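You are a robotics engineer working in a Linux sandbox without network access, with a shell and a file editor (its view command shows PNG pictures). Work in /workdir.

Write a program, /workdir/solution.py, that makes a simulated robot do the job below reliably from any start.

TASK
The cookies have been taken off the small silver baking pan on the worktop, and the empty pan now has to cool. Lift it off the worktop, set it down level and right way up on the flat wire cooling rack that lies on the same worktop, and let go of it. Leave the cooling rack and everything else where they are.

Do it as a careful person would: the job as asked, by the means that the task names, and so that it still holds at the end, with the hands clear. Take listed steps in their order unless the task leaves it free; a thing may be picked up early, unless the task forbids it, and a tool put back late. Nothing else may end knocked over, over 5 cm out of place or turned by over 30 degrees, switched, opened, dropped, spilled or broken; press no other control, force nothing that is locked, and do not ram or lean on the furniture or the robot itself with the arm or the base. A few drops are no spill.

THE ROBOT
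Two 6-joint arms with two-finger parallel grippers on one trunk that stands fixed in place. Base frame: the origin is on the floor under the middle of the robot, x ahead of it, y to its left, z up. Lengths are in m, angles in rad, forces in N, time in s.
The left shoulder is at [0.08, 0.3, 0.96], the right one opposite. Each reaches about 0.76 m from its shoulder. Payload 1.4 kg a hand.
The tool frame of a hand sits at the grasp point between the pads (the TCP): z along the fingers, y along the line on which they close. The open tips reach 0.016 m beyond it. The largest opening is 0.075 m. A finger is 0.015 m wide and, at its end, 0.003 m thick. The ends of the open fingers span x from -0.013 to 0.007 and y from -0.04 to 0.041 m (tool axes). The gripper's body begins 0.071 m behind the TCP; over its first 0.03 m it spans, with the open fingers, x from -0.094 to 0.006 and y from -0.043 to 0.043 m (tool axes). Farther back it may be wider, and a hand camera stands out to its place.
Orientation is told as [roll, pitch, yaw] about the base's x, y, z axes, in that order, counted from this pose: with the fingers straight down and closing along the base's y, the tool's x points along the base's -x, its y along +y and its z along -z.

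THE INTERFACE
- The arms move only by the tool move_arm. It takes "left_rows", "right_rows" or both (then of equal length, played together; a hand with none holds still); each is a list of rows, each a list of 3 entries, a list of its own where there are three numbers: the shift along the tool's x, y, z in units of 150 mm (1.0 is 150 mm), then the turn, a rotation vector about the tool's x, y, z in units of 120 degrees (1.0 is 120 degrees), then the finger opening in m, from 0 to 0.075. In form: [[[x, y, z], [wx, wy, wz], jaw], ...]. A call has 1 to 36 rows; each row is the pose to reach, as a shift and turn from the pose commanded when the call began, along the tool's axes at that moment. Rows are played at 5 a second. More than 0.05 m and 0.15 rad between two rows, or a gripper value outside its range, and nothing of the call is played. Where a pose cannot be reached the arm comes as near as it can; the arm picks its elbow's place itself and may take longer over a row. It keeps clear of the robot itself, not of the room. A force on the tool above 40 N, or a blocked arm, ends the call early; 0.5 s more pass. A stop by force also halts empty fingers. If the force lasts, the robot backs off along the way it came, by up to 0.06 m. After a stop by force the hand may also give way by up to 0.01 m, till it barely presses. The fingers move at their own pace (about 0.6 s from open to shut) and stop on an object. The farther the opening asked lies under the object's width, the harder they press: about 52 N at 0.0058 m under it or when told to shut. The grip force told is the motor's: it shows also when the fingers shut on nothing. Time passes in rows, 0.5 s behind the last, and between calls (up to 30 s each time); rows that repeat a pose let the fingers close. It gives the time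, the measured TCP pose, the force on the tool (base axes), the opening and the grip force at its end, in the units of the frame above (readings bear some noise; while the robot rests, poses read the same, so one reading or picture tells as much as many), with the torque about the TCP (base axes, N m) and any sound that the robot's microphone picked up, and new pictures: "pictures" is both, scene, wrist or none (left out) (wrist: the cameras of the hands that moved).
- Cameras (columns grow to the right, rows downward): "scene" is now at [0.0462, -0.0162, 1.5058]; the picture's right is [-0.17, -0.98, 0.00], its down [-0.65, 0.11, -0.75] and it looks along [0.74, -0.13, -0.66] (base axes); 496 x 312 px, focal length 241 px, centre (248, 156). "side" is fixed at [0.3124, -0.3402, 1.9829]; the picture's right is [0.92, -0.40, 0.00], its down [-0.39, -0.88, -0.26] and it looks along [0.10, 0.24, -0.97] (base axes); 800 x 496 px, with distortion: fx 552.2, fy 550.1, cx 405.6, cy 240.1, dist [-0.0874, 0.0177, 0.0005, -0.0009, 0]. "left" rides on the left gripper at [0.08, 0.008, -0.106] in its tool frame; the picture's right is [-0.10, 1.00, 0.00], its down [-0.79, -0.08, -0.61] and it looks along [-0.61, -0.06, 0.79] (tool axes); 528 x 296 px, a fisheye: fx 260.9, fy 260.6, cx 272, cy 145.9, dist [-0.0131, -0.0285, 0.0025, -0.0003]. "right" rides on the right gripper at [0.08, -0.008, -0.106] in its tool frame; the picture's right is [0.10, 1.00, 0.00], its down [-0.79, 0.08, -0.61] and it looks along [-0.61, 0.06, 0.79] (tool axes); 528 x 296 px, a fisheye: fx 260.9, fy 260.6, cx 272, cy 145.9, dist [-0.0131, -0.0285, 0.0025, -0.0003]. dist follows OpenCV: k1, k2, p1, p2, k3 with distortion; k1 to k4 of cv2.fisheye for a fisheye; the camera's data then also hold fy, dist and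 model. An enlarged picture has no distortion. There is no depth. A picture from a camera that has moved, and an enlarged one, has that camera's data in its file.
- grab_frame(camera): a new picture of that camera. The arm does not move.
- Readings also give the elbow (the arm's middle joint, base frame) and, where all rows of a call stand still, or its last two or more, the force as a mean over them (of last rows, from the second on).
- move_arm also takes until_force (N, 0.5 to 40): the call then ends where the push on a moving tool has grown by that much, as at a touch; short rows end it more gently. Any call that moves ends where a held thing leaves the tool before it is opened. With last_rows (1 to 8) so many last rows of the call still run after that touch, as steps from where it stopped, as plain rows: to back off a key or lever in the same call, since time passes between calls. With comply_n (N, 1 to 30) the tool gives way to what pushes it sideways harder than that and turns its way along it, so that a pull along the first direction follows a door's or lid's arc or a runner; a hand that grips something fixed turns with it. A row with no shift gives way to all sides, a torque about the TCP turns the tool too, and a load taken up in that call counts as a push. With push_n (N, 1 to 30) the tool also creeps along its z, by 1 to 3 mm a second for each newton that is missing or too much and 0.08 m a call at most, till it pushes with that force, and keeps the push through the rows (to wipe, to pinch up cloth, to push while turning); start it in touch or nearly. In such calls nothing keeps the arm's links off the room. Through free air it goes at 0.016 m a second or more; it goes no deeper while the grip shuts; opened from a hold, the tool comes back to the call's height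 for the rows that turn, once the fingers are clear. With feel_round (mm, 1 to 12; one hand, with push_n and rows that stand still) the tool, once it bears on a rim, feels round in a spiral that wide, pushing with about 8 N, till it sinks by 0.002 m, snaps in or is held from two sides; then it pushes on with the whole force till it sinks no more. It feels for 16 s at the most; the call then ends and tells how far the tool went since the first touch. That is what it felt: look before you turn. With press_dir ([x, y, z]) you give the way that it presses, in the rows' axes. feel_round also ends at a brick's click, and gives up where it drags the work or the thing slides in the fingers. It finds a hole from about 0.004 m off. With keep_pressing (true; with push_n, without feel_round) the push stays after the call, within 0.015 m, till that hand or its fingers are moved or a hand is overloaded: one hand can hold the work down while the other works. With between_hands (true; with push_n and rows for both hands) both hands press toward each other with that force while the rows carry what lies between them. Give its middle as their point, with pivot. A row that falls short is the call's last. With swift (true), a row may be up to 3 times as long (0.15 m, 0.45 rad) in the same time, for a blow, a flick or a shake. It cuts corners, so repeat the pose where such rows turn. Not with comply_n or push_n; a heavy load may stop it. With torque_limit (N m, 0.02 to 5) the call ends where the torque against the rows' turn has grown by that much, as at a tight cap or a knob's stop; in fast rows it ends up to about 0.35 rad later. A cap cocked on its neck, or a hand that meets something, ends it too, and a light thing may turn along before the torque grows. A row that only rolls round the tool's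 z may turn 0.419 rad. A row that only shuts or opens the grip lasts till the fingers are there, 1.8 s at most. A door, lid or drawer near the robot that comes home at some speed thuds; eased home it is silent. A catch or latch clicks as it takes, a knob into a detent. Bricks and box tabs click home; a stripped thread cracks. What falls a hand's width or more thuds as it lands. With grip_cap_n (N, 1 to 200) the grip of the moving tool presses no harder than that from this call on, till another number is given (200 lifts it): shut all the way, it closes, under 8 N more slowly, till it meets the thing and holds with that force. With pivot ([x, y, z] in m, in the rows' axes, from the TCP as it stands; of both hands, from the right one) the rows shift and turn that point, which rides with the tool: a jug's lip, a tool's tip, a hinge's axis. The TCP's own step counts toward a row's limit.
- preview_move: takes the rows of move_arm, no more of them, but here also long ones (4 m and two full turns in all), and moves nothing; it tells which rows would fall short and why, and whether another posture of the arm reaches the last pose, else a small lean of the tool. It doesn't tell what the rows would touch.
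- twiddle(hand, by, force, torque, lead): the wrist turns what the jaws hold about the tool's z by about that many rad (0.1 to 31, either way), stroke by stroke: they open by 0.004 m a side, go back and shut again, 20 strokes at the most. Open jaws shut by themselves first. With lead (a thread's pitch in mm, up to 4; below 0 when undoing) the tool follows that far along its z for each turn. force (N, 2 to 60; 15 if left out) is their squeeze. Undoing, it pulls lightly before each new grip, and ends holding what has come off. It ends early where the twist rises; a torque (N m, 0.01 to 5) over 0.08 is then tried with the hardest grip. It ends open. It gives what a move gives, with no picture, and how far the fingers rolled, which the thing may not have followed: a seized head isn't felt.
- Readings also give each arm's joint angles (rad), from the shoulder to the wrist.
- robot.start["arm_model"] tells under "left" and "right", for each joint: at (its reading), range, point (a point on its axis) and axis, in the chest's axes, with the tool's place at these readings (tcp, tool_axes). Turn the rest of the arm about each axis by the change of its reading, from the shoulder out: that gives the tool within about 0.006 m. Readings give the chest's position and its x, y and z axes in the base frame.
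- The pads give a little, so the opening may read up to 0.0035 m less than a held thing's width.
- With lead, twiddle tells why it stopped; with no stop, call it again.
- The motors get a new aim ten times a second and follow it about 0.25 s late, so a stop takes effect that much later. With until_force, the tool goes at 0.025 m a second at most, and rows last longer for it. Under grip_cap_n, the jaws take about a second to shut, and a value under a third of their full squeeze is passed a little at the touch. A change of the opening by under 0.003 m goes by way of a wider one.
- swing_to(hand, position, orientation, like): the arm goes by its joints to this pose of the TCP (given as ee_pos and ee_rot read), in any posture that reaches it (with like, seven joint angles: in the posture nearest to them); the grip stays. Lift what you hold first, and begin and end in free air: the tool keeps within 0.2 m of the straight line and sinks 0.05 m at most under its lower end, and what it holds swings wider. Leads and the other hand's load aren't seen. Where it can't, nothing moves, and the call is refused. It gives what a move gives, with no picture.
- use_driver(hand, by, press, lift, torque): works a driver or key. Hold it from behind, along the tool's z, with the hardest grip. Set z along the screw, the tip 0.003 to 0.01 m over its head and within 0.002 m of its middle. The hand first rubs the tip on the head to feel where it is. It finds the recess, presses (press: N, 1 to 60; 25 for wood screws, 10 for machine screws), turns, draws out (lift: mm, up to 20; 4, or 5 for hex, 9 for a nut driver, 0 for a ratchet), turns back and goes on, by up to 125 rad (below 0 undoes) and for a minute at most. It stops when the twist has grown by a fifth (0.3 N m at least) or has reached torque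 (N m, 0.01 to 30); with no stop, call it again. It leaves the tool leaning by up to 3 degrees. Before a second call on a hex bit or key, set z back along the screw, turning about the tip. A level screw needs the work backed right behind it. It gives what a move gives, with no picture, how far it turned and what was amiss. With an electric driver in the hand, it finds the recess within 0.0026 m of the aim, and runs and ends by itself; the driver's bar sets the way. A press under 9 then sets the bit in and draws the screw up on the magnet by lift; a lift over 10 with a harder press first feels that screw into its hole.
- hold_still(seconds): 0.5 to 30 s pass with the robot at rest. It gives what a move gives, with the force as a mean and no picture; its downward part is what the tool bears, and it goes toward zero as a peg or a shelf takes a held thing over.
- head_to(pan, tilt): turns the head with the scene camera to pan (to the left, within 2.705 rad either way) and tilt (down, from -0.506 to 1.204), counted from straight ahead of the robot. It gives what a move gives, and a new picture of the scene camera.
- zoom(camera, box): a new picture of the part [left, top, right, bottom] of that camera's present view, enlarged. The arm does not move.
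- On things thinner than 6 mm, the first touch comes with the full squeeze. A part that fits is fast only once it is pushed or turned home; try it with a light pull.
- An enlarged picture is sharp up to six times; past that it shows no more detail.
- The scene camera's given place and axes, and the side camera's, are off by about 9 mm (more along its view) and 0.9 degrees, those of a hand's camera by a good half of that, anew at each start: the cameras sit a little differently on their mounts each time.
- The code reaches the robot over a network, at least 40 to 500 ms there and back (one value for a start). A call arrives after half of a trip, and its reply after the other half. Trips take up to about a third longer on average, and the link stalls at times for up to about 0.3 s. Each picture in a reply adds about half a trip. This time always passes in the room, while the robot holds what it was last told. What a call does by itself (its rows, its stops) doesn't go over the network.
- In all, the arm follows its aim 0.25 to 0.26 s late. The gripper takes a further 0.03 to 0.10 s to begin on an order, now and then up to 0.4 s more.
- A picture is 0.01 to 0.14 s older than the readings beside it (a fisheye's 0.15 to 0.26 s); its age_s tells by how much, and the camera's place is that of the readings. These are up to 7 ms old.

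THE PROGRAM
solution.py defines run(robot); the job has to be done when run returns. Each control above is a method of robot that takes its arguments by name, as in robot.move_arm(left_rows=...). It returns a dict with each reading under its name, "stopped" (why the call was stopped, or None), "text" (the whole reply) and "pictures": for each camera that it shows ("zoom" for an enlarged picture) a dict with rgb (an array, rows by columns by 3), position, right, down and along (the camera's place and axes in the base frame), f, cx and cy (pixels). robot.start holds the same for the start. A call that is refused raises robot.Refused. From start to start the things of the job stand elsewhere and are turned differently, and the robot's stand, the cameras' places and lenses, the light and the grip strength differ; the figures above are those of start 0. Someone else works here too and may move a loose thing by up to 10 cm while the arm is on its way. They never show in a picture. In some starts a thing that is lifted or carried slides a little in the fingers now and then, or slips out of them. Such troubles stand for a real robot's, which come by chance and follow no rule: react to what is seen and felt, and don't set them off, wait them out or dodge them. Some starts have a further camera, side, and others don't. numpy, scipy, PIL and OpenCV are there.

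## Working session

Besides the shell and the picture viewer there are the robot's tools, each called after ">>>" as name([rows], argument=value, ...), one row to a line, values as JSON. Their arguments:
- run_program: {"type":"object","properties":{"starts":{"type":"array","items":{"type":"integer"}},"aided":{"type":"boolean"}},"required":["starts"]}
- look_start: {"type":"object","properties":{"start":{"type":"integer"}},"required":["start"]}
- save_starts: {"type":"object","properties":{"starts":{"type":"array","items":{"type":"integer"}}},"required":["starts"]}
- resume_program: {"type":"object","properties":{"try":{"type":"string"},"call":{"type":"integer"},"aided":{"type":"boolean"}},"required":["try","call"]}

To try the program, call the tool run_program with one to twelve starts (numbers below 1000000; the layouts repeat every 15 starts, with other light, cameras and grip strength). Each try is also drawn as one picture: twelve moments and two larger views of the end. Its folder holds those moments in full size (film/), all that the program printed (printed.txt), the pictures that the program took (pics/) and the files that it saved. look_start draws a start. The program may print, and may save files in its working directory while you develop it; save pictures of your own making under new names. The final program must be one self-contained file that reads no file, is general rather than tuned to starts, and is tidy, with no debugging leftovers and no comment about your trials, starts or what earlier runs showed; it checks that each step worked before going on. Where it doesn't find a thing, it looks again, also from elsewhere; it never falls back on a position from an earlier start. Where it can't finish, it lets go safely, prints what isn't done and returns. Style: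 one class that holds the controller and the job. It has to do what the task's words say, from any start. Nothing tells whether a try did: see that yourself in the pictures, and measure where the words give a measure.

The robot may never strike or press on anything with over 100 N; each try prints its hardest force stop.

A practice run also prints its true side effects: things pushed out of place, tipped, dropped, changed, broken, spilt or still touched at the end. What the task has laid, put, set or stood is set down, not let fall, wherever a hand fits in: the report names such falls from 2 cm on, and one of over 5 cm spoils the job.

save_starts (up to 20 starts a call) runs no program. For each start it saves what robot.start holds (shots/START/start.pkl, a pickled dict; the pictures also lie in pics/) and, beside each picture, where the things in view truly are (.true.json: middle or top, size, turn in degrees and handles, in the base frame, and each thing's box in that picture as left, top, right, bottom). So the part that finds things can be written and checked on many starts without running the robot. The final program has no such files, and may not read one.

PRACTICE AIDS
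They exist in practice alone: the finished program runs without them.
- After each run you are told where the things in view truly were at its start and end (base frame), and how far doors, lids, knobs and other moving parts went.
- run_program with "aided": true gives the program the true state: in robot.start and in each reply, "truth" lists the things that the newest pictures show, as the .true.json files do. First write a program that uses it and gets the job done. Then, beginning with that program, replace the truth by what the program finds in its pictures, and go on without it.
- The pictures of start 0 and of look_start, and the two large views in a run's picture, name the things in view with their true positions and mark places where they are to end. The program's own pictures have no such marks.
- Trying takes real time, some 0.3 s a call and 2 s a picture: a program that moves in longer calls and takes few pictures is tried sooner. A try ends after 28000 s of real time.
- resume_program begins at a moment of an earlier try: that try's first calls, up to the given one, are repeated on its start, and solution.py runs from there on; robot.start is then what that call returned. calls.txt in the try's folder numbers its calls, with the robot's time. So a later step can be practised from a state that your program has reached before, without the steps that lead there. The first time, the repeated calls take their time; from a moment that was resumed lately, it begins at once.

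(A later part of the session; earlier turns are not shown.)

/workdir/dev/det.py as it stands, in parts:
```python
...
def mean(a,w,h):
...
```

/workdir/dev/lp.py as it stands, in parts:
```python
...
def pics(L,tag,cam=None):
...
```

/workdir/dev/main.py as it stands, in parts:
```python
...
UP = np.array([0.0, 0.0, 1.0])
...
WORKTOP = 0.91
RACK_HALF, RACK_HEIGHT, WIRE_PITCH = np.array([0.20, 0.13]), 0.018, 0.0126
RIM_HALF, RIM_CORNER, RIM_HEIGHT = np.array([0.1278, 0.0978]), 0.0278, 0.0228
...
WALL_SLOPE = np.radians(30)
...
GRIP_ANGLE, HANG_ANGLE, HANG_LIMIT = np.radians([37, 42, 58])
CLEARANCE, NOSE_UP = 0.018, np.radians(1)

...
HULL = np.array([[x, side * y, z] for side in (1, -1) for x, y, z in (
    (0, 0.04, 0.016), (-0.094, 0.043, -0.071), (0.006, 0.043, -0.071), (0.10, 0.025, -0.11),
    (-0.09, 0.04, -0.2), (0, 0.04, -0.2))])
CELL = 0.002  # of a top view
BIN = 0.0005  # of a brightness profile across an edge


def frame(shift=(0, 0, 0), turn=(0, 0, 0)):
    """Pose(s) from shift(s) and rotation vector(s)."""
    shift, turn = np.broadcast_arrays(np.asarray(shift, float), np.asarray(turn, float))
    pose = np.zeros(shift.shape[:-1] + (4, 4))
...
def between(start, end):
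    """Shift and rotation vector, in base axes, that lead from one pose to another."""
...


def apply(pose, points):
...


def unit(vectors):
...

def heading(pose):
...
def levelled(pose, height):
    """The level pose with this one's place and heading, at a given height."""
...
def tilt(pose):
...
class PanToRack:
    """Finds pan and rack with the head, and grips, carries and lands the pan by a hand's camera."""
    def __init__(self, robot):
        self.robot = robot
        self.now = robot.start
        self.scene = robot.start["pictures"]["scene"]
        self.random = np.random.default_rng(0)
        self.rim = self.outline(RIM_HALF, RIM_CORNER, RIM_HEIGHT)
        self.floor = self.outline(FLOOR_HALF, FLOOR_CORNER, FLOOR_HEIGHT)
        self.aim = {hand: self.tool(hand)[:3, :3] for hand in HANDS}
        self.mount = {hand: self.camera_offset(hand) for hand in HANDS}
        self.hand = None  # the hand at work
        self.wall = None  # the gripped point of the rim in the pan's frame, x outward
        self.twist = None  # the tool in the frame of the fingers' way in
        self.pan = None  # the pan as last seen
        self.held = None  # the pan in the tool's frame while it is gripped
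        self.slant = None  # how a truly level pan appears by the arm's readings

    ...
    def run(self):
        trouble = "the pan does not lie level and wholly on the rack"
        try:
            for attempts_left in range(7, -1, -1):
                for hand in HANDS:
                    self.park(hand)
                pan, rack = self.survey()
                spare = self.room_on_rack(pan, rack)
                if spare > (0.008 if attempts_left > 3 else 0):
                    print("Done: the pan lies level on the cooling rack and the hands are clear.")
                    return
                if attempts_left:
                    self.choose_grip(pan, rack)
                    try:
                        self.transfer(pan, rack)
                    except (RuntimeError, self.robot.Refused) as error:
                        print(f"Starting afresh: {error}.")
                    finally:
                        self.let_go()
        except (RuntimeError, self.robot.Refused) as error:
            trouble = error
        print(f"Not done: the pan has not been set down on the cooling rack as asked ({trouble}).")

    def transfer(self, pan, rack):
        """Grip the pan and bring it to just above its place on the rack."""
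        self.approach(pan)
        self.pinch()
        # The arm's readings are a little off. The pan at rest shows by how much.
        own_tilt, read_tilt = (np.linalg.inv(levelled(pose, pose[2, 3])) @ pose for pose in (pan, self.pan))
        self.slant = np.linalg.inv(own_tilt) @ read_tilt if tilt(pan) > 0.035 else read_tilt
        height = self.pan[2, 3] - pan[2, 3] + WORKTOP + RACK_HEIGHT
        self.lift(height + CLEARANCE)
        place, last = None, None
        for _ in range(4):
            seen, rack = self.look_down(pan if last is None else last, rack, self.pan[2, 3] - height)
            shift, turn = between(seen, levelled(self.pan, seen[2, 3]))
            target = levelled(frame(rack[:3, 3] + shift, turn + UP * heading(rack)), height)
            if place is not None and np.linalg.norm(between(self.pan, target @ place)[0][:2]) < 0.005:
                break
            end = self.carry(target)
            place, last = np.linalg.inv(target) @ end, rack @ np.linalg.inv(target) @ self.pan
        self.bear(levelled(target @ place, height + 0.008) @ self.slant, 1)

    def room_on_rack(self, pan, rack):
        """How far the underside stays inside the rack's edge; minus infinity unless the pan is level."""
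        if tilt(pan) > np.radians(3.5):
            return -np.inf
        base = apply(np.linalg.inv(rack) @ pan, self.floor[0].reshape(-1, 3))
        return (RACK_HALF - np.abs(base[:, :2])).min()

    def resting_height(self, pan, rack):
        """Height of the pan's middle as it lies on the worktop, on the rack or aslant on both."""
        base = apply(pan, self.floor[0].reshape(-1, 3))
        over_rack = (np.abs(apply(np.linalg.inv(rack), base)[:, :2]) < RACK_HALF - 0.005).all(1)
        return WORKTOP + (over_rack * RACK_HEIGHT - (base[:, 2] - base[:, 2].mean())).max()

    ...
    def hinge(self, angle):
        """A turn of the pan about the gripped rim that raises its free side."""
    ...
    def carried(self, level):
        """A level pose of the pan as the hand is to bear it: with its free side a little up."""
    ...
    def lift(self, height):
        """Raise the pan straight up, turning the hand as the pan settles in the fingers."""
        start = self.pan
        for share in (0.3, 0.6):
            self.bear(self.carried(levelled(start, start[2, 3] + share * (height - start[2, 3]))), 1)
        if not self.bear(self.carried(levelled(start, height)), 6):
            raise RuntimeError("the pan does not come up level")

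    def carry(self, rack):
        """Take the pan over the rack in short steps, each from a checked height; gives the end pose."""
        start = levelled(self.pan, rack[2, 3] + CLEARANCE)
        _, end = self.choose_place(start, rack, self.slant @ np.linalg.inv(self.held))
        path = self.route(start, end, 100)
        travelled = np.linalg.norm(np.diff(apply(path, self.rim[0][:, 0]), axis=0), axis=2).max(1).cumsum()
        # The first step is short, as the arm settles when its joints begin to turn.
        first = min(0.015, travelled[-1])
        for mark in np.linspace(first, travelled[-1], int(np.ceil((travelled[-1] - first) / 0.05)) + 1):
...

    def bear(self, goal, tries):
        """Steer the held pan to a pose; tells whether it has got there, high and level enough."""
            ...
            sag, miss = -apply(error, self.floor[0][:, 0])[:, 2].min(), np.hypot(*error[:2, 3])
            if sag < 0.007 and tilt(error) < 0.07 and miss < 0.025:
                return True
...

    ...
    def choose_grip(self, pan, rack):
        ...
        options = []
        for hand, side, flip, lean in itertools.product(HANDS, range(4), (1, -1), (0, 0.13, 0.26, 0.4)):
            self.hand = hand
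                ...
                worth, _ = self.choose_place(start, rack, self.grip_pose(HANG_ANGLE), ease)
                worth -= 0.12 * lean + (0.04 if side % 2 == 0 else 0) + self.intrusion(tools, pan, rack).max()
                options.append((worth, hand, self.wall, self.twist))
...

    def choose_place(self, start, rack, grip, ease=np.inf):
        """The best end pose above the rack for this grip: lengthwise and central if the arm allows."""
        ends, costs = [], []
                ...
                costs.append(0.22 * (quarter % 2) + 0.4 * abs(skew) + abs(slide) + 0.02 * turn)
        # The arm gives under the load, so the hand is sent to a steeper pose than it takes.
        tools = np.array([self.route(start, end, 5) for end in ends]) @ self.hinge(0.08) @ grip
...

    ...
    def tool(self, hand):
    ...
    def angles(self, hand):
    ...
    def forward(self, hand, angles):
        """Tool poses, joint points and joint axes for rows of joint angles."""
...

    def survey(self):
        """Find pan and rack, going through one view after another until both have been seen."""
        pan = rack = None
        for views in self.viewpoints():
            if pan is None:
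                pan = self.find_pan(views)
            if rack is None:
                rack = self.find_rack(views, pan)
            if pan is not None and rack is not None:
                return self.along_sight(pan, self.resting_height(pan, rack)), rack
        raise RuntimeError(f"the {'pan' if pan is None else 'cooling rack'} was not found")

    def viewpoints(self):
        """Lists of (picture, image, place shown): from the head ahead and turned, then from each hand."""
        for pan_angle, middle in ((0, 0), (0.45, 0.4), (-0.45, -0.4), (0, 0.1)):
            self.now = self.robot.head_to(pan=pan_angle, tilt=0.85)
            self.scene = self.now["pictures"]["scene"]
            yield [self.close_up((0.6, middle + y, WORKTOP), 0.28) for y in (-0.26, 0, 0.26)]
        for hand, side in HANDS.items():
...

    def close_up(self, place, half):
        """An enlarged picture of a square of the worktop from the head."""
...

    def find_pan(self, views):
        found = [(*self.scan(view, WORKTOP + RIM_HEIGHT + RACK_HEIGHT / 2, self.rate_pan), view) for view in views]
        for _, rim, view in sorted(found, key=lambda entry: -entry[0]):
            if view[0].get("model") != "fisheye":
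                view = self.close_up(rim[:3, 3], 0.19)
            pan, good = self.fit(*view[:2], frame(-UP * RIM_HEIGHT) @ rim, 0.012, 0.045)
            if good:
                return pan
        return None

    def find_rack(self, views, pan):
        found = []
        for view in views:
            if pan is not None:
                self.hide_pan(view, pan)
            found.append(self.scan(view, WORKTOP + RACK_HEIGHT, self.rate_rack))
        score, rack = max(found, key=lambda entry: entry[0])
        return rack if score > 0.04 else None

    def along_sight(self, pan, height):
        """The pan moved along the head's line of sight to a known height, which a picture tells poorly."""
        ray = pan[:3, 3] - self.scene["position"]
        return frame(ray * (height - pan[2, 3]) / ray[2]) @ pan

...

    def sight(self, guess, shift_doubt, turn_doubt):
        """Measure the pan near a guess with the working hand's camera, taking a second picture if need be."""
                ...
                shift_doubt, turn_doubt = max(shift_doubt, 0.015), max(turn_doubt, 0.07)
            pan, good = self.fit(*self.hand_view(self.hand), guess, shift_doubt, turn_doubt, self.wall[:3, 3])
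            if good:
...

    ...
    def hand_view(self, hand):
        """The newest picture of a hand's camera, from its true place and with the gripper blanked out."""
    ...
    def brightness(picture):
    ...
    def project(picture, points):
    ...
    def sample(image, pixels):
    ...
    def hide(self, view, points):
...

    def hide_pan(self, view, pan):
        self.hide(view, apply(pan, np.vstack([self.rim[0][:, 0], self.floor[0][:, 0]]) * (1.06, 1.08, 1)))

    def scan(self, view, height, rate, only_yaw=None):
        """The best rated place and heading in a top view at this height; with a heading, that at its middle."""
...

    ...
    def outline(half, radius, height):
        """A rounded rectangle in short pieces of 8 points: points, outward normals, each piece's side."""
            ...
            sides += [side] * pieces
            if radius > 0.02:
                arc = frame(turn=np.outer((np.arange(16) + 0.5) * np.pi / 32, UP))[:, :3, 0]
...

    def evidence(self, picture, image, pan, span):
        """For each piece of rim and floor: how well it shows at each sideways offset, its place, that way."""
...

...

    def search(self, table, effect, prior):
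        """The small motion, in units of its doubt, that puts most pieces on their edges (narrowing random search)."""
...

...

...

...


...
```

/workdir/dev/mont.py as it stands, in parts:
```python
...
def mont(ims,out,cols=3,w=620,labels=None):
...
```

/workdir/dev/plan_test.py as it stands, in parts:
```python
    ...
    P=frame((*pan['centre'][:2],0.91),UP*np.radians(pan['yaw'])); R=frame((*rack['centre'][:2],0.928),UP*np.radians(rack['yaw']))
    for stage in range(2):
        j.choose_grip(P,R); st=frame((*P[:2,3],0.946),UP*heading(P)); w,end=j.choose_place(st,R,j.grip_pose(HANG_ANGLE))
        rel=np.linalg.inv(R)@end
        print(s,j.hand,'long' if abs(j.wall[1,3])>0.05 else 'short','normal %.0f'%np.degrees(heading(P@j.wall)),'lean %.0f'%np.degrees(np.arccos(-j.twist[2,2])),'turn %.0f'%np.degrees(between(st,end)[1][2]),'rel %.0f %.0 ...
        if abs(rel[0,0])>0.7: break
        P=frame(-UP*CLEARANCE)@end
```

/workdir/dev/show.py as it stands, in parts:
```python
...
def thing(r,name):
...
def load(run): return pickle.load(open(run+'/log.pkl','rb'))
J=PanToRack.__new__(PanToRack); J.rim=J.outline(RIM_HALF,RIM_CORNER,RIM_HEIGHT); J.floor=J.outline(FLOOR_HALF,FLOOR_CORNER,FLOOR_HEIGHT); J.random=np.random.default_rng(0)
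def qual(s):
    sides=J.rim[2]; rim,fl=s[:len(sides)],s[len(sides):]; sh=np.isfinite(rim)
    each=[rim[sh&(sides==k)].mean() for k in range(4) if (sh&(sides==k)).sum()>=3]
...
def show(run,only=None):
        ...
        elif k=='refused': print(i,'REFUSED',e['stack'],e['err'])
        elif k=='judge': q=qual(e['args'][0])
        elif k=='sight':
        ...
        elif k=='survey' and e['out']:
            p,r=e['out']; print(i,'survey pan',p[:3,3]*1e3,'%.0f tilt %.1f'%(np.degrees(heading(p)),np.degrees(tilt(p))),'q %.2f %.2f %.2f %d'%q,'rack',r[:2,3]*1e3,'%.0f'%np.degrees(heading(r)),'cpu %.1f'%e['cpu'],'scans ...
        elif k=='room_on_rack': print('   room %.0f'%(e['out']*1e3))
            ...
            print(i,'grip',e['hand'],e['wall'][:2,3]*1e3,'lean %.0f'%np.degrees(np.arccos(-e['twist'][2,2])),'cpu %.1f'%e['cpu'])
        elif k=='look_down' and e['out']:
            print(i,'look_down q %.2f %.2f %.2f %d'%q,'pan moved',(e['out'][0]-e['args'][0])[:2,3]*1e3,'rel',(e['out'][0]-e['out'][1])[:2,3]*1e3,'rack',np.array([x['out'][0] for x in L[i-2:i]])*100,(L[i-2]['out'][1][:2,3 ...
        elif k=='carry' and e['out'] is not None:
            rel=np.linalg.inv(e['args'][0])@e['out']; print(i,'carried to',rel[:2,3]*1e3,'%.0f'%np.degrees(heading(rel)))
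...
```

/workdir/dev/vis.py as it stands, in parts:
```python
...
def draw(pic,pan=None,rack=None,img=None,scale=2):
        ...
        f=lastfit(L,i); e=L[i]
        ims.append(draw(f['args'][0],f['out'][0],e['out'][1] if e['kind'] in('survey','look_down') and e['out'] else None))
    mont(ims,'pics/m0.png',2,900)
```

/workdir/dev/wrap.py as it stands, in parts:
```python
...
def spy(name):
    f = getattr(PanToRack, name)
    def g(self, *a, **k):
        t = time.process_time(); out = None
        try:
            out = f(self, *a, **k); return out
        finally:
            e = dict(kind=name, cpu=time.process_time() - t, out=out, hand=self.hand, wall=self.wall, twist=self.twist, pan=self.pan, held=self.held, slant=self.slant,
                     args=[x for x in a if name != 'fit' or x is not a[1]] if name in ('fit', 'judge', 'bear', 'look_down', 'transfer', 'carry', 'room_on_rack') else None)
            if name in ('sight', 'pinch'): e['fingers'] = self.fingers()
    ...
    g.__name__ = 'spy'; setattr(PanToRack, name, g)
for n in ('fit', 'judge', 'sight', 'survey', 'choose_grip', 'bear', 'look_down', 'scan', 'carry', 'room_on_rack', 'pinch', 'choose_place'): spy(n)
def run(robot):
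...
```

View /workdir/pics/m0.png

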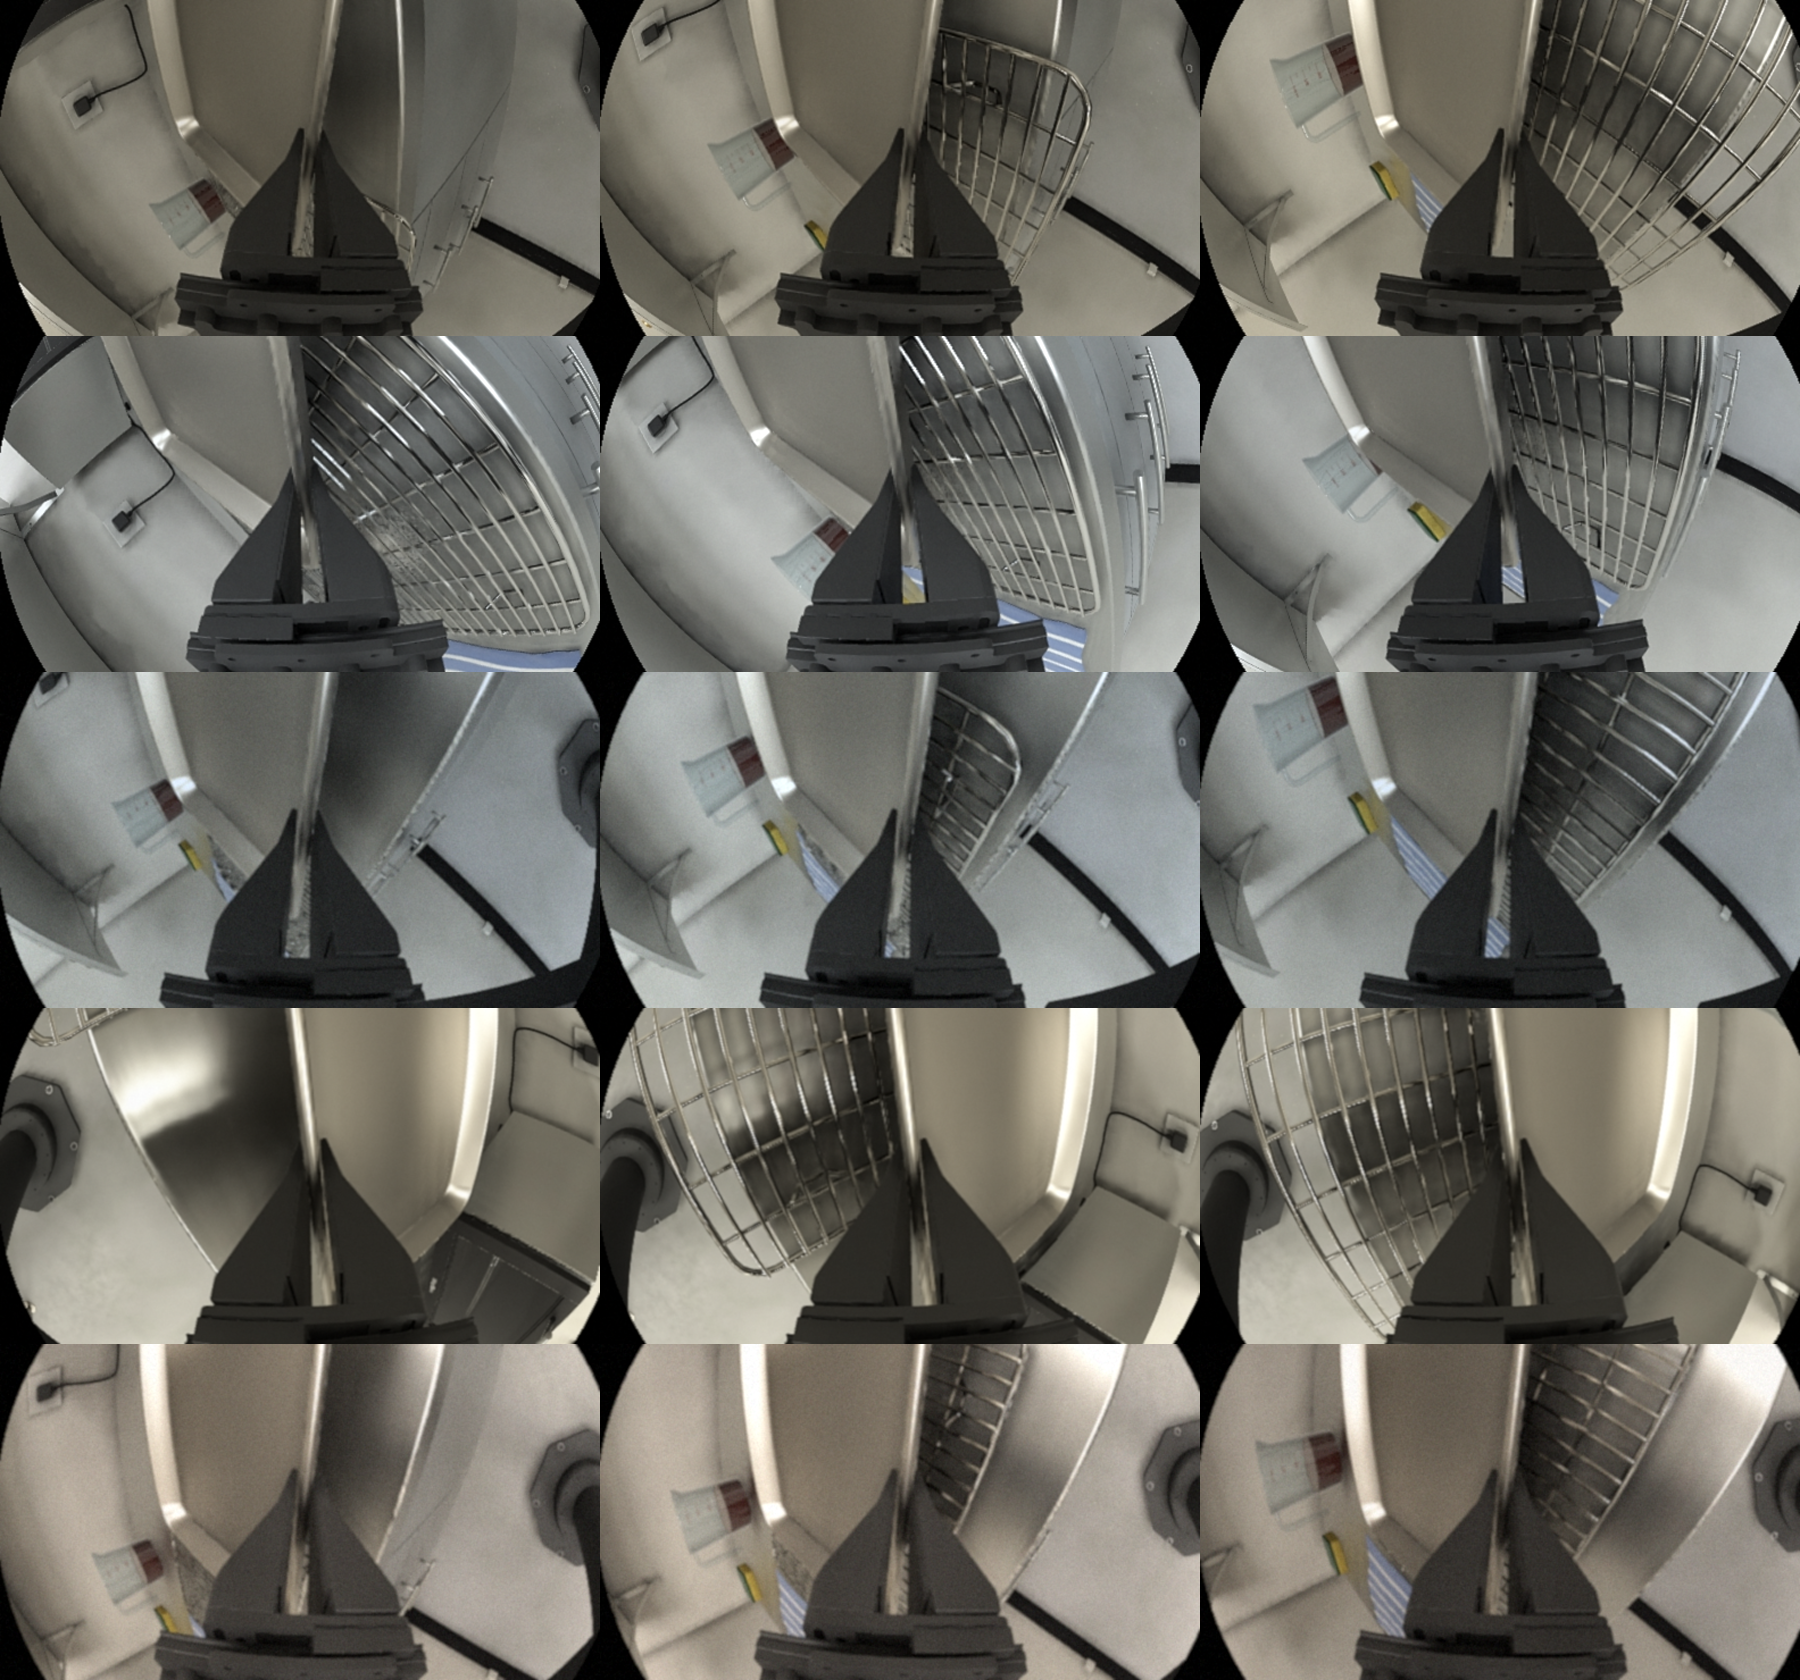

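```bash
cd /workdir && python3 - <<'E'
s=open('dev/main.py').read()
def cut(a,b,new):
    global s
    i=s.index(a); j=s.index(b,i); s=s[:i]+new+s[j:]
def rep(a,b):
    global s
    assert a in s,a
    s=s.replace(a,b)
rep("CLEARANCE, NOSE_UP = 0.018, np.radians(1)","""NOSE_UP = np.radians(1)
# Room between pan and rack on the way; it grows, as the arm's readings drift along the way.
CLEARANCE, END_CLEARANCE = 0.02, 0.027""")
rep('''BIN = 0.0005  # of a brightness profile across an edge
''','''BIN = 0.0005  # of a brightness profile across an edge
# Weights of edge strength by bins inward: a round wire, a soft crease, a wire with no more outside it.
WIRE = {-12: -0.1, -9: -0.1, -4: 0.3, -2: 0.133, 0: 0.133, 2: 0.133, 4: 0.3, 9: -0.1, 12: -0.1}
CREASE = {-14: -0.06, -10: -0.06, -3: 0.15, -1: 0.15, 1: 0.15, 3: 0.15, 10: -0.06, 14: -0.06}
LAST_WIRE = {**WIRE, -22: -0.15, -27: -0.15}
''')
rep('''        self.aim = {hand''','''        self.border = self.outline(RACK_HALF - 0.002, 0.018, -0.002)
        self.pan_model, self.rack_model = [(self.rim, WIRE), (self.floor, CREASE)], [(self.border, LAST_WIRE)]
        self.aim = {hand''')
rep('''        self.rim = self.outline(RIM_HALF''','''        self.worktop = WORKTOP  # as the head sees it
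        self.rim = self.outline(RIM_HALF''')
rep("if radius > 0.02:","if radius > 0.015:")
rep("if spare > (0.008 if attempts_left > 3 else 0):","if spare > (0.003 if attempts_left > 2 else -0.02):")
rep('''"""How far the underside stays inside the rack's edge; minus''','''"""How far the rim stays inside the rack's edge; minus''')
rep('''        base = apply(np.linalg.inv(rack) @ pan, self.floor[0].reshape(-1, 3))
        return (RACK_HALF - np.abs(base[:, :2])).min()''','''        rim = apply(np.linalg.inv(rack) @ pan, self.rim[0].reshape(-1, 3))
        return (RACK_HALF - np.abs(rim[:, :2])).min()''')
rep('''"""Height of the pan's middle as it lies on the worktop, on the rack or aslant on both."""''','''"""How high above the worktop the pan's middle lies: on it, on the rack or aslant on both."""''')
rep("return WORKTOP + (over_rack * RACK_HEIGHT - (base[:, 2] - base[:, 2].mean())).max()","""if tilt(pan) < np.radians(2.5):
            return RACK_HEIGHT * (over_rack.mean() > 0.4)
        return (over_rack * RACK_HEIGHT - (base[:, 2] - base[:, 2].mean())).max()""")
cut("        height = self.pan[2, 3] - pan[2, 3]","    def room_on_rack",'''        offset = self.pan[:3, 3] - pan[:3, 3]
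        offset[:2] *= min(1, 0.035 / np.linalg.norm(offset[:2]))
        to_arm = frame(offset)
        top = rack[2, 3] + offset[2]
        self.lift(top + CLEARANCE)
        for leg in range(4):
            moved = self.moved_rack(np.linalg.inv(to_arm) @ self.pan, rack)
            if moved is not None:
                rack = moved
            elif leg:
                break
            end = self.carry(to_arm @ rack)
        self.bear(levelled(end, top + 0.012) @ self.slant, 2, 0.005)

''')
rep("start = levelled(self.pan, rack[2, 3] + CLEARANCE)\n        _, end","start = levelled(self.pan, rack[2, 3] + CLEARANCE)\n        _, end")
rep("def bear(self, goal, tries):","def bear(self, goal, tries, slack=0.025):")
rep("and miss < 0.025:","and miss < slack:")
rep('''        for share in (0.3, 0.6):
            self.bear(self.carried(levelled(start, start[2, 3] + share * (height - start[2, 3]))), 1)
        if not self.bear(self.carried(levelled(start, height)), 6):''','''        self.bear(self.carried(levelled(start, start[2, 3] + 0.02)) @ self.hinge(0.03), 1)
        if not self.bear(self.carried(levelled(start, height)), 8):''')
rep("(0, 0.13, 0.26, 0.4))","(-0.12, 0, 0.13, 0.26, 0.4))")
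rep("worth -= 0.12 * lean +","worth -= 0.12 * abs(lean) +")
cut('''        """The best end pose above the rack''',"        # The arm gives under the load",'''        """The best end pose above the rack for this grip: as nearly lengthwise and central as the arm allows."""
        ends, costs = [], []
        for half_turn, skew, side, slide in itertools.product(
                (0, np.pi), (0, 0.07, 0.14, 0.35, 0.55, 0.8, 1.15, 1.5), (1, -1), (0, -0.03, 0.03)):
            end = rack @ frame((slide, 0, END_CLEARANCE), UP * (half_turn + side * skew))
            turn = np.linalg.norm(between(start, end)[1])
            if turn < 2:
                ends.append(end)
                costs.append((0.4 * skew if skew < 0.2 else 0.14 + 0.12 * skew) + abs(slide) + 0.02 * turn)
''')
cut("    def survey(self","    def viewpoints",'''    def survey(self):
        """Find pan and rack, going through one view after another until both have been seen."""
        pan = rack = None
        for views in self.viewpoints():
            if pan is None:
                pan = self.find_pan(views)
            if rack is None:
                rack = self.find_rack(views, pan)
            if pan is not None and rack is not None:
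                rest = self.resting_height(pan, rack)
                self.worktop = (pan[2, 3] - rest + rack[2, 3] - RACK_HEIGHT) / 2
                top = self.worktop + RACK_HEIGHT
                return self.along_sight(pan, self.worktop + rest), levelled(self.along_sight(rack, top), top)
        raise RuntimeError(f"the {'pan' if pan is None else 'cooling rack'} was not found")

''')
rep("(0.6, middle + y, WORKTOP), 0.28)","(0.6, middle + y, self.worktop), 0.28)")
cut("    def find_pan(self","    def along_sight",'''    def find_pan(self, views):
        height = self.worktop + RIM_HEIGHT + RACK_HEIGHT / 2
        found = [(*self.scan(view, height, self.rate_pan), view) for view in views]
        for _, rim, view in sorted(found, key=lambda entry: -entry[0]):
            view = self.nearer(view, rim, 0.19)
            pan, good = self.fit(view, self.pan_model, frame(-UP * RIM_HEIGHT) @ rim, 0.012, 0.045)
            if good:
                return pan
        return None

    def find_rack(self, views, pan):
        height = self.worktop + RACK_HEIGHT
        found = [(*self.scan(self.without(view, pan), height, self.rate_rack), view) for view in views]
        score, rough, view = max(found, key=lambda entry: entry[0])
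        if score < 0.04:
            return None
        rack, good = self.fit(self.without(self.nearer(view, rough, 0.24), pan), self.rack_model, rough, 0.01, 0.015)
        return rack if good else rough

    def nearer(self, view, thing, half):
        return view if view[0].get("model") == "fisheye" else self.close_up(thing[:3, 3], half)

''')
cut("    def along_sight","    def sight(self",'''    def along_sight(self, thing, height):
        """A pose moved along the head's line of sight to a known height, which a picture tells poorly."""
        ray = thing[:3, 3] - self.scene["position"]
        return frame(ray * (height - thing[2, 3]) / ray[2]) @ thing

    def moved_rack(self, pan, rack):
        """The rack's new pose if the head clearly sees it elsewhere, past the arm and the held pan."""
        view = self.without(self.close_up(rack[:3, 3], 0.3), pan)
        self.hide(view, apply(self.tool(self.hand), HULL))
        joints = self.forward(self.hand, self.angles(self.hand)[None])[1][0]
        cube = 0.04 * np.array(list(itertools.product((1, -1), repeat=3)))
        for first, second in zip(joints[1:], joints[2:]):
            self.hide(view, np.vstack([first + cube, second + cube]))
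        score, seen = self.scan(view, rack[2, 3], self.rate_rack)
        before, _ = self.scan(view, rack[2, 3], self.rate_rack, heading(rack))
        return seen if score > max(0.015, before + 0.01) else None

''')
rep("pan, good = self.fit(*self.hand_view(self.hand), guess, shift_doubt, turn_doubt, self.wall[:3, 3])","pan, good = self.fit(self.hand_view(self.hand), self.pan_model, guess, shift_doubt, turn_doubt, self.wall[:3, 3])")
cut("    def hide_pan","    def scan(",'''    def without(self, view, pan):
        if pan is not None:
            self.hide(view, apply(pan, np.vstack([self.rim[0][:, 0], self.floor[0][:, 0]]) * (1.06, 1.08, 1)))
        return view

''')
cut("    def evidence(self","    def search(self",'''    def evidence(self, view, model, pose, span):
        """For each piece of a model: how well it shows at each sideways offset, its place, and that way."""
        picture, image = view[:2]
        pad = 28
        offsets = np.arange(-round(span / BIN) - pad, round(span / BIN) + pad + 1) * BIN
        tables, places, ways = [], [], []
        for curve, weights in model:
            points, normals = apply(pose, curve[0]), curve[1] @ pose[:3, :3].T
            rays = points - picture["position"]
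            way = unit(np.cross(np.cross(pose[:3, 2], normals), rays))
            slope = np.gradient(self.sample(image, self.project(
                picture, points[:, :, None] + way[:, :, None] * offsets[:, None])), axis=2)
            slope[rays @ picture["along"] < 0.02] = np.nan
            seen = np.isfinite(slope)
            slope = np.where(seen, slope, 0).sum(1) / np.maximum(seen.sum(1), 1)
            pixel = np.linalg.norm(rays, axis=2).mean(1) / picture["f"] / BIN
            edge = np.abs([gaussian_filter1d(row, max(0.6, size / 2)) * max(size, 1.5) for row, size in zip(slope, pixel)])
            edge = np.where(seen.mean(1) > 0.55, edge / (edge + 0.035), np.nan)
            if weights is CREASE:  # it shows only where the wall above it faces the camera
                wall = pose[:3, 2] * np.sin(WALL_SLOPE) - normals.mean(1) * np.cos(WALL_SLOPE)
                edge[(wall * unit(rays.mean(1))).sum(1) > -0.2] = np.nan
            tables.append(sum(weight * np.roll(edge, -k, 1) for k, weight in weights.items())[:, pad:-pad])
            places.append(points.mean(1))
            ways.append(unit(way.mean(1)))
        return np.vstack(tables), np.vstack(places), np.vstack(ways)

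    def fit(self, view, model, guess, shift_doubt, turn_doubt, pivot=np.zeros(3)):
        """Fit a model to a picture near a guess; also tells whether it truly shows there."""
        doubt = np.repeat([shift_doubt, turn_doubt], 3)
        pivot = apply(guess, pivot[None])[0]
        pose, change = guess, np.zeros(6)
        for span in (min(0.04, 1.5 * shift_doubt + 0.3 * turn_doubt), 0.01, 0.005):
            table, places, ways = self.evidence(view, model, pose, span)
            shown = np.isfinite(table).any(1)
            if shown.sum() < 6:
                return guess, False
            effect = np.hstack([ways, np.cross(places - pivot - change[:3], ways)])[shown] * doubt / BIN
            change = change + doubt * self.search(np.nan_to_num(table[shown], nan=0.08), effect, change / doubt)
            pose = frame(pivot + change[:3], change[3:]) @ frame(-pivot) @ guess
        return pose, self.judge(self.evidence(view, model, pose, 0)[0][:, 0], model[0][0][2])

    @staticmethod
    def judge(scores, sides):
        """Whether the outermost curve shows well as a whole and on each side that is in view."""
        scores = scores[:len(sides)]
        shown = np.isfinite(scores)
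        each = [scores[shown & (sides == side)].mean() for side in range(4) if (shown & (sides == side)).sum() >= 3]
        return len(each) >= 2 and scores[shown].mean() > 0.36 and min(each) > 0.2

''')
open('dev/main.py','w').write(s)
w=open('dev/wrap.py').read().replace("'look_down'","'moved_rack'").replace("args=[x for x in a if name != 'fit' or x is not a[1]]","args=[a[0][0], len(a[1]), *a[2:]] if name == 'fit' else list(a)").replace(", 'choose_place')",")")
open('dev/wrap.py','w').write(w)
v=open('dev/show.py').read()
i=v.index("        elif k=='look_down'"); j=v.index("        elif k=='carry'")
v=v[:i]+'''        elif k=='moved_rack':
            print(i,'moved_rack',np.array([x['out'][0] for x in L[i-2:i]])*100,(L[i-2]['out'][1][:2,3]-e['args'][1][:2,3])*1e3,'%.0f'%((np.degrees(heading(L[i-2]['out'][1])-heading(e['args'][1]))+90)%180-90),'MOVED' if e['out'] is not None else '')
'''+v[j:]
v=v.replace("def qual(s):\n    sides=J.rim[2]; rim","def qual(s,sides):\n    rim").replace("q=qual(e['args'][0])","q0=q; q=qual(*e['args'])").replace("'q %.2f %.2f %.2f %d'%q,'rack',r[:2,3]*1e3,","'q %.2f %.2f %.2f %d'%q0,'rack',r[:2,3]*1e3,'q %.2f %.2f'%q[:2],")
v=v.replace("J.random=","J.border=J.outline(RACK_HALF-0.002,0.018,-0.002); J.pan_model=[(J.rim,WIRE),(J.floor,CREASE)]; J.rack_model=[(J.border,LAST_WIRE)]; J.random=")
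open('dev/show.py','w').write(v)
w=open('dev/wrap.py').read()
w=w.replace("    f = getattr(PanToRack, name)\n","    f = getattr(PanToRack, name); static = isinstance(PanToRack.__dict__[name], staticmethod)\n").replace("out = f(self, *a, **k)","out = f(*a, **k) if static else f(self, *a, **k)")
open('dev/wrap.py','w').write(w)
p=open('dev/plan_test.py').read().replace("range(2)","range(4)").replace("if abs(rel[0,0])>0.7: break","if abs(rel[0,0])>0.98: break").replace("frame(-UP*CLEARANCE)","frame(-UP*END_CLEARANCE)").replace(",j.mount['left']*1e3","")
open('dev/plan_test.py','w').write(p)
E
python3 dev/plan_test.py
cat > dev/t4.py <<'E'
from vis import *; from lp import pics
ims=[]
for run in ['runs/008_start5','runs/008_start8','runs/008_start9','runs/008_start14']:
    L=load(run); heads=[r for t,r in L if t=='head']
    for k in (0,1):
        pan=thing(heads[k],'small baking pan'); rack=thing(heads[k],'cooling rack'); J.scene=heads[k]['pictures']['scene']
        pic=pics(L,'rack' if k else 'pan')[k]; view=(pic,J.brightness(pic),np.array(pan['centre']))
        sc,rim=J.scan(view,0.942,J.rate_pan); P,good=J.fit(view,J.pan_model,frame(-UP*RIM_HEIGHT)@rim,0.012,0.045)
        pic=pics(L,'rack')[k]; view=J.without((pic,J.brightness(pic),np.array(rack['centre'])),P)
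        sc,rough=J.scan(view,0.928,J.rate_rack); R,g=J.fit(view,J.rack_model,rough,0.01,0.015)
        q=qual(J.evidence(view,J.rack_model,R,0)[0][:,0],J.border[2])
        rest=J.resting_height(P,R); w=(P[2,3]-rest+R[2,3]-0.018)/2; P2=J.along_sight(P,w+rest); R2=J.along_sight(R,w+0.018)
        print(run[-7:],k,g,np.array(q[:2])*100,'rough',(rough[:2,3]-rack['centre'][:2])*1e3,'fit',(R[:3,3]-[*rack['centre'][:2],0.928])*1e3,'tilt %.1f'%np.degrees(tilt(R)),'pan',(P[:3,3]-pan['centre']+UP*0.0125)*1e3,'rel err',((P2-R2)[:2,3]-np.array(pan['centre'][:2])+rack['centre'][:2])*1e3)
        ims.append(draw(pic,P,R))
mont(ims[2:6],'pics/m0.png',2,900)
E
python3 dev/t4.py
```

```text
0 right long normal 161 lean 0 turn 63 rel 134 0 worth 0.14 pick m 0.93 t 0.4 1.2
0 right long normal -136 lean 23 turn 38 rel 172 -30 worth 0.30 pick m 0.61 t 0.4 2.6
1 left short normal 95 lean 15 turn 77 rel -8 0 worth 0.31 pick m 0.89 t 0.3 1.3
2 right short normal -166 lean 23 turn -13 rel 180 0 worth 0.40 pick m 0.50 t 0.3 1.2
3 right long normal 154 lean 7 turn 70 rel 134 0 worth 0.14 pick m 0.93 t 0.3 1.5
3 left short normal 134 lean 0 turn 38 rel 172 0 worth 0.33 pick m 0.85 t 0.3 2.9
4 right long normal 171 lean 23 turn -5 rel -176 30 worth 0.33 pick m 0.72 t 0.4 1.1
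5 right long normal 179 lean 7 turn 1 rel 180 0 worth 0.40 pick m 0.58 t 0.3 1.2
6 left short normal 163 lean 0 turn 15 rel 180 0 worth 0.39 pick m 0.90 t 0.3 1.4
7 right long normal 179 lean 0 turn 43 rel -46 0 worth 0.15 pick m 0.83 t 0.2 1.3
7 right long normal -138 lean 15 turn 46 rel -0 -30 worth 0.34 pick m 0.64 t 0.2 2.7
8 left long normal 172 lean 0 turn 52 rel 134 0 worth 0.15 pick m 0.62 t 0.4 1.3
8 left short normal 134 lean 7 turn 46 rel 180 0 worth 0.37 pick m 0.86 t 0.4 2.5
9 right long normal 178 lean 23 turn 2 rel 180 0 worth 0.40 pick m 0.70 t 0.3 1.2
10 right long normal 177 lean 0 turn 47 rel -46 0 worth 0.15 pick m 0.92 t 0.3 1.2
10 right long normal -136 lean 23 turn 38 rel -8 -30 worth 0.30 pick m 0.59 t 0.3 2.6
11 right long normal 180 lean 23 turn -15 rel -176 -30 worth 0.34 pick m 0.58 t 0.3 1.2
12 right short normal -162 lean 23 turn -14 rel 4 0 worth 0.37 pick m 0.40 t 0.2 1.2
13 right long normal 170 lean 0 turn 54 rel 134 0 worth 0.15 pick m 0.99 t 0.3 1.3
13 left short normal 134 lean 0 turn 38 rel 172 0 worth 0.33 pick m 0.82 t 0.3 2.8
14 left short normal 149 lean 0 turn 31 rel 180 0 worth 0.39 pick m 0.81 t 0.3 1.5
_start5 0 True [55.8 52.2] rough [-11. -11.] fit [-6.1 -9.6 -3.1] tilt 0.5 pan [-4.3 -9.9  4.8] rel err [ 8.4 -1.7]
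_start5 1 True [54.  51.6] rough [-13. -11.] fit [-6.8 -9.6 -2.5] tilt 0.5 pan [-2.7 -8.  -4.5] rel err [1.6 1.3]
_start8 0 True [47.4 31.7] rough [-19.   1.] fit [ -2.4   5.5 -12. ] tilt 0.9 pan [-2.6  5.8 -7.8] rel err [3.2 0.8]
_start8 1 True [55.  52.4] rough [-20.7  -6.2] fit [-13.9   0.5  -2.3] tilt 1.1 pan [ -4.6   7.3 -10.8] rel err [1.9 2. ]
_start9 0 True [54.3 48. ] rough [-11.   5.] fit [-10.4  -0.6   1.7] tilt 0.7 pan [-10.7  -1.1   4.5] rel err [ 1.7 -0.5]
_start9 1 True [53.9 48.4] rough [-13.   5.] fit [-10.6  -0.1   3. ] tilt 0.3 pan [-10.6   1.5   5.7] rel err [2.  2.3]
start14 0 True [48.1 39.2] rough [-13.  19.] fit [-14.4  13.7   6.9] tilt 2.5 pan [-18.4  12.5   7.4] rel err [-3.9 -1.2]
start14 1 True [45.9 37.6] rough [-13.  19.] fit [-11.6  14.9   3.7] tilt 2.2 pan [-25.3  14.3  10.7] rel err [-7.6  1.7]
```

View /workdir/pics/m0.png

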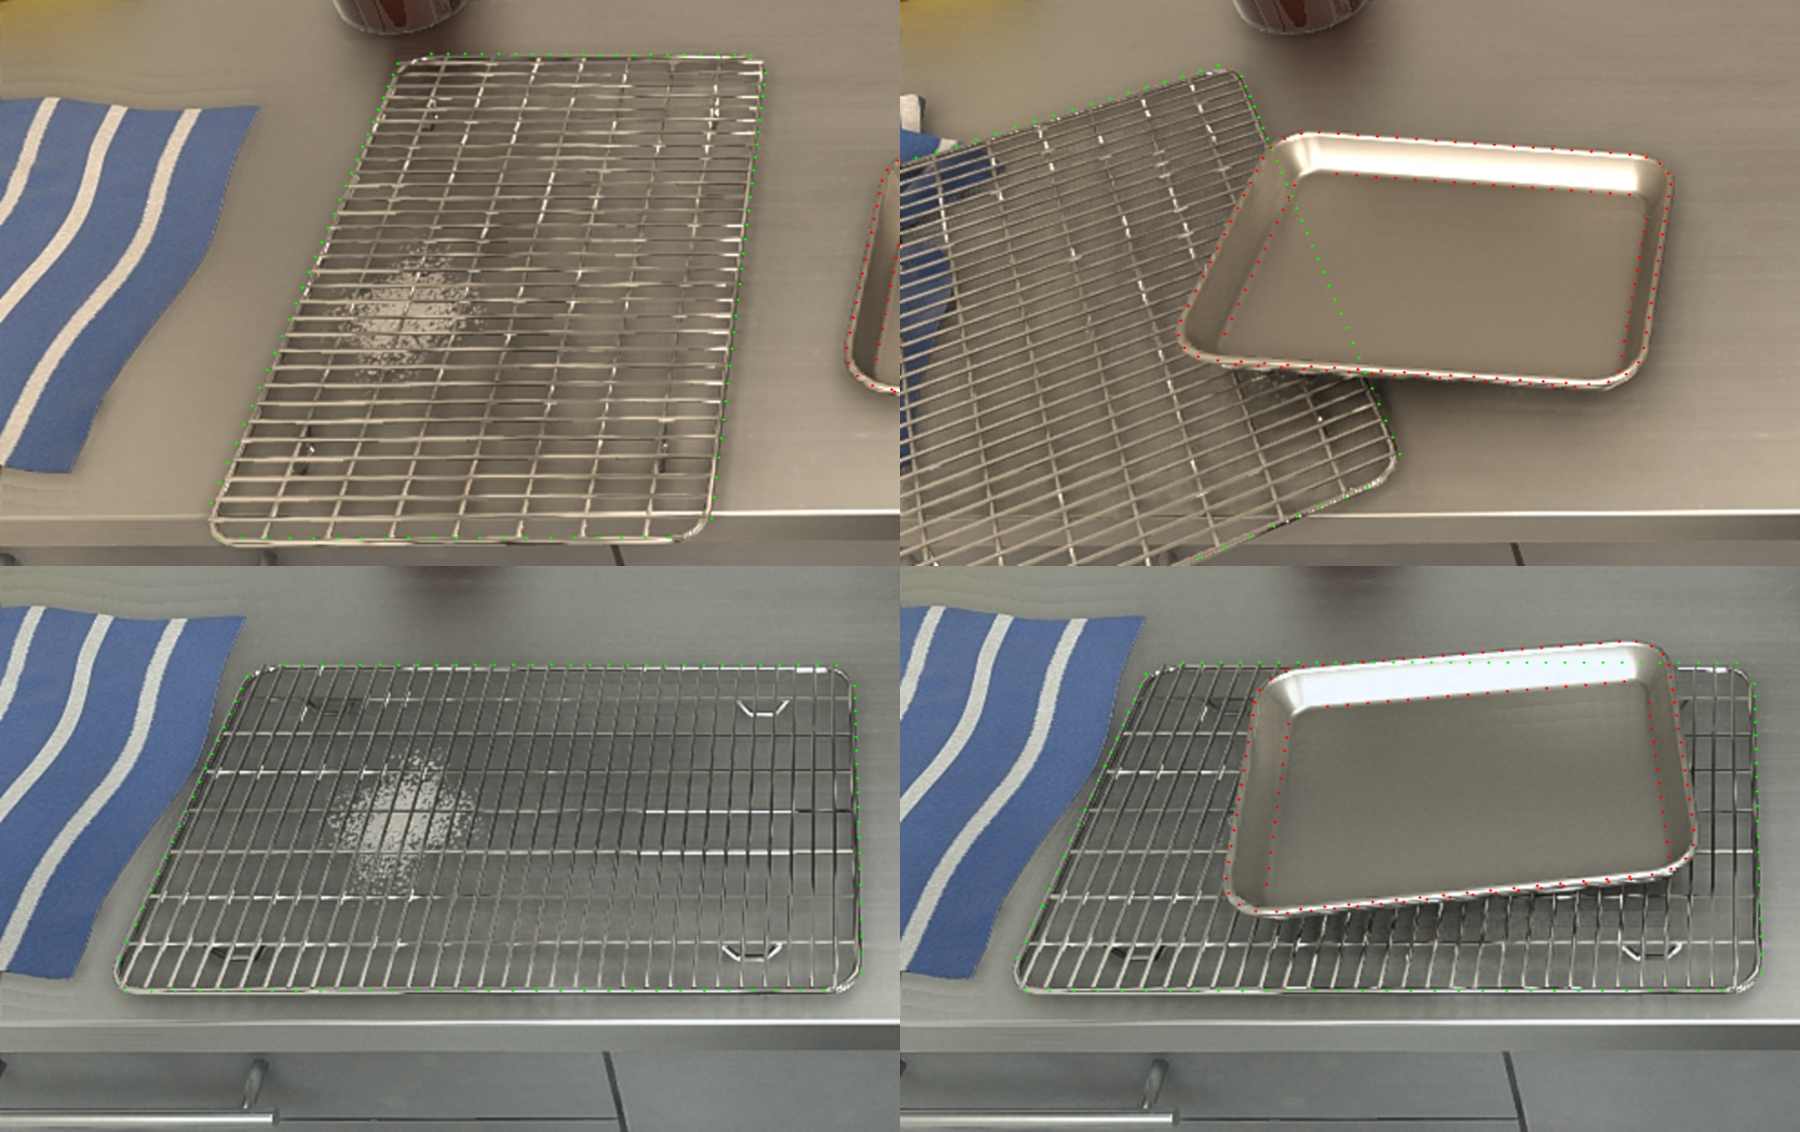

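```bash
cd /workdir && cat dev/main.py dev/wrap.py > solution.py && cat > dev/brief.py <<'E'
from show import *; import glob
def brief(run):
    L=load(run); out=[]; last=None; q=None; Q=[]; feet=[]; fing=[]; n=0
    def flush():
        if Q:
            a=np.array(Q); s='   wrist q min %.2f %.2f %.2f'%tuple(a[:,:3].min(0))
            if fing: f=np.array(fing); s+=' | held a %.0f..%.0f bk %.0f..%.0f al %.0f gf %.0f looks %d'%(f[:,0].min(),f[:,0].max(),f[:,3].min(),f[:,3].max(),np.abs(f[:,2]).max(),gf,len(f))
            if feet: s+=' | carry foot %d..%d tilt<=%d; last foot %d'%(min(f[0] for f in feet),max(f[0] for f in feet),max(f[1] for f in feet),lastfoot)
            print(s)
        Q.clear(); feet.clear(); fing.clear()
    print(run)
    for i,e in enumerate(L):
        k=e['kind']
        if k=='call' and e['name']=='move_arm':
            last=e
            if e['r']['stopped']: print('  ',i,'STOPPED',e['stack'][2:],e['r']['stopped'])
        elif k=='refused': print('  ',i,'REFUSED',e['stack'],e['err'])
        elif k=='judge':
            q0=q; q=qual(*e['args'])
            if not e['out']: print('  ',i,'bad fit %.2f %.2f %.2f %d'%q,last['stack'][2:4])
        elif k=='sight':
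            Q.append(q); t=thing(last['r'],'small baking pan')
            if e['held'] is not None:
                fing.append(np.array(e['fingers'])*[57.3,1e3,1e3,1e3]); gf=last['r'][e['hand']+'_grip_force']
                if t: lastfoot=round((t['foot_top_z'][0]-0.91)*1e3)
                if t and 'carry' in last['stack']: feet.append((lastfoot,t['tilt']))
        elif k=='survey' and e['out']:
            flush(); p,r=e['out']; rel=np.linalg.inv(r)@p
            print('  ',i,'survey pan',(p[:3,3]*1e3).round(),'rel',(rel[:2,3]*1e3).round(),'%.0f tilt %.1f'%(np.degrees(heading(rel)),np.degrees(tilt(p))),'q %.2f %.2f | %.2f %.2f'%(*q0[:2],*q[:2]),end=' ')
        elif k=='room_on_rack': print('room %.0f'%(e['out']*1e3))
        elif k=='choose_grip': print('   grip',e['hand'],'long' if abs(e['wall'][1,3])>.05 else 'short','lean %.0f'%np.degrees(np.arccos(-e['twist'][2,2])))
        elif k=='moved_rack':
            sc=np.array([x['out'][0] for x in L[i-2:i]])*100
            if e['out'] is not None or sc[0]-sc[1]>0.4: print('  ',i,'moved_rack',sc,(L[i-2]['out'][1][:2,3]-e['args'][1][:2,3])*1e3,'MOVED' if e['out'] is not None else '')
    flush()
for a in sys.argv[1:]:
    for run in sorted(glob.glob('runs/%s*'%a)): brief(run)
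E
```

```text
(no output)
```

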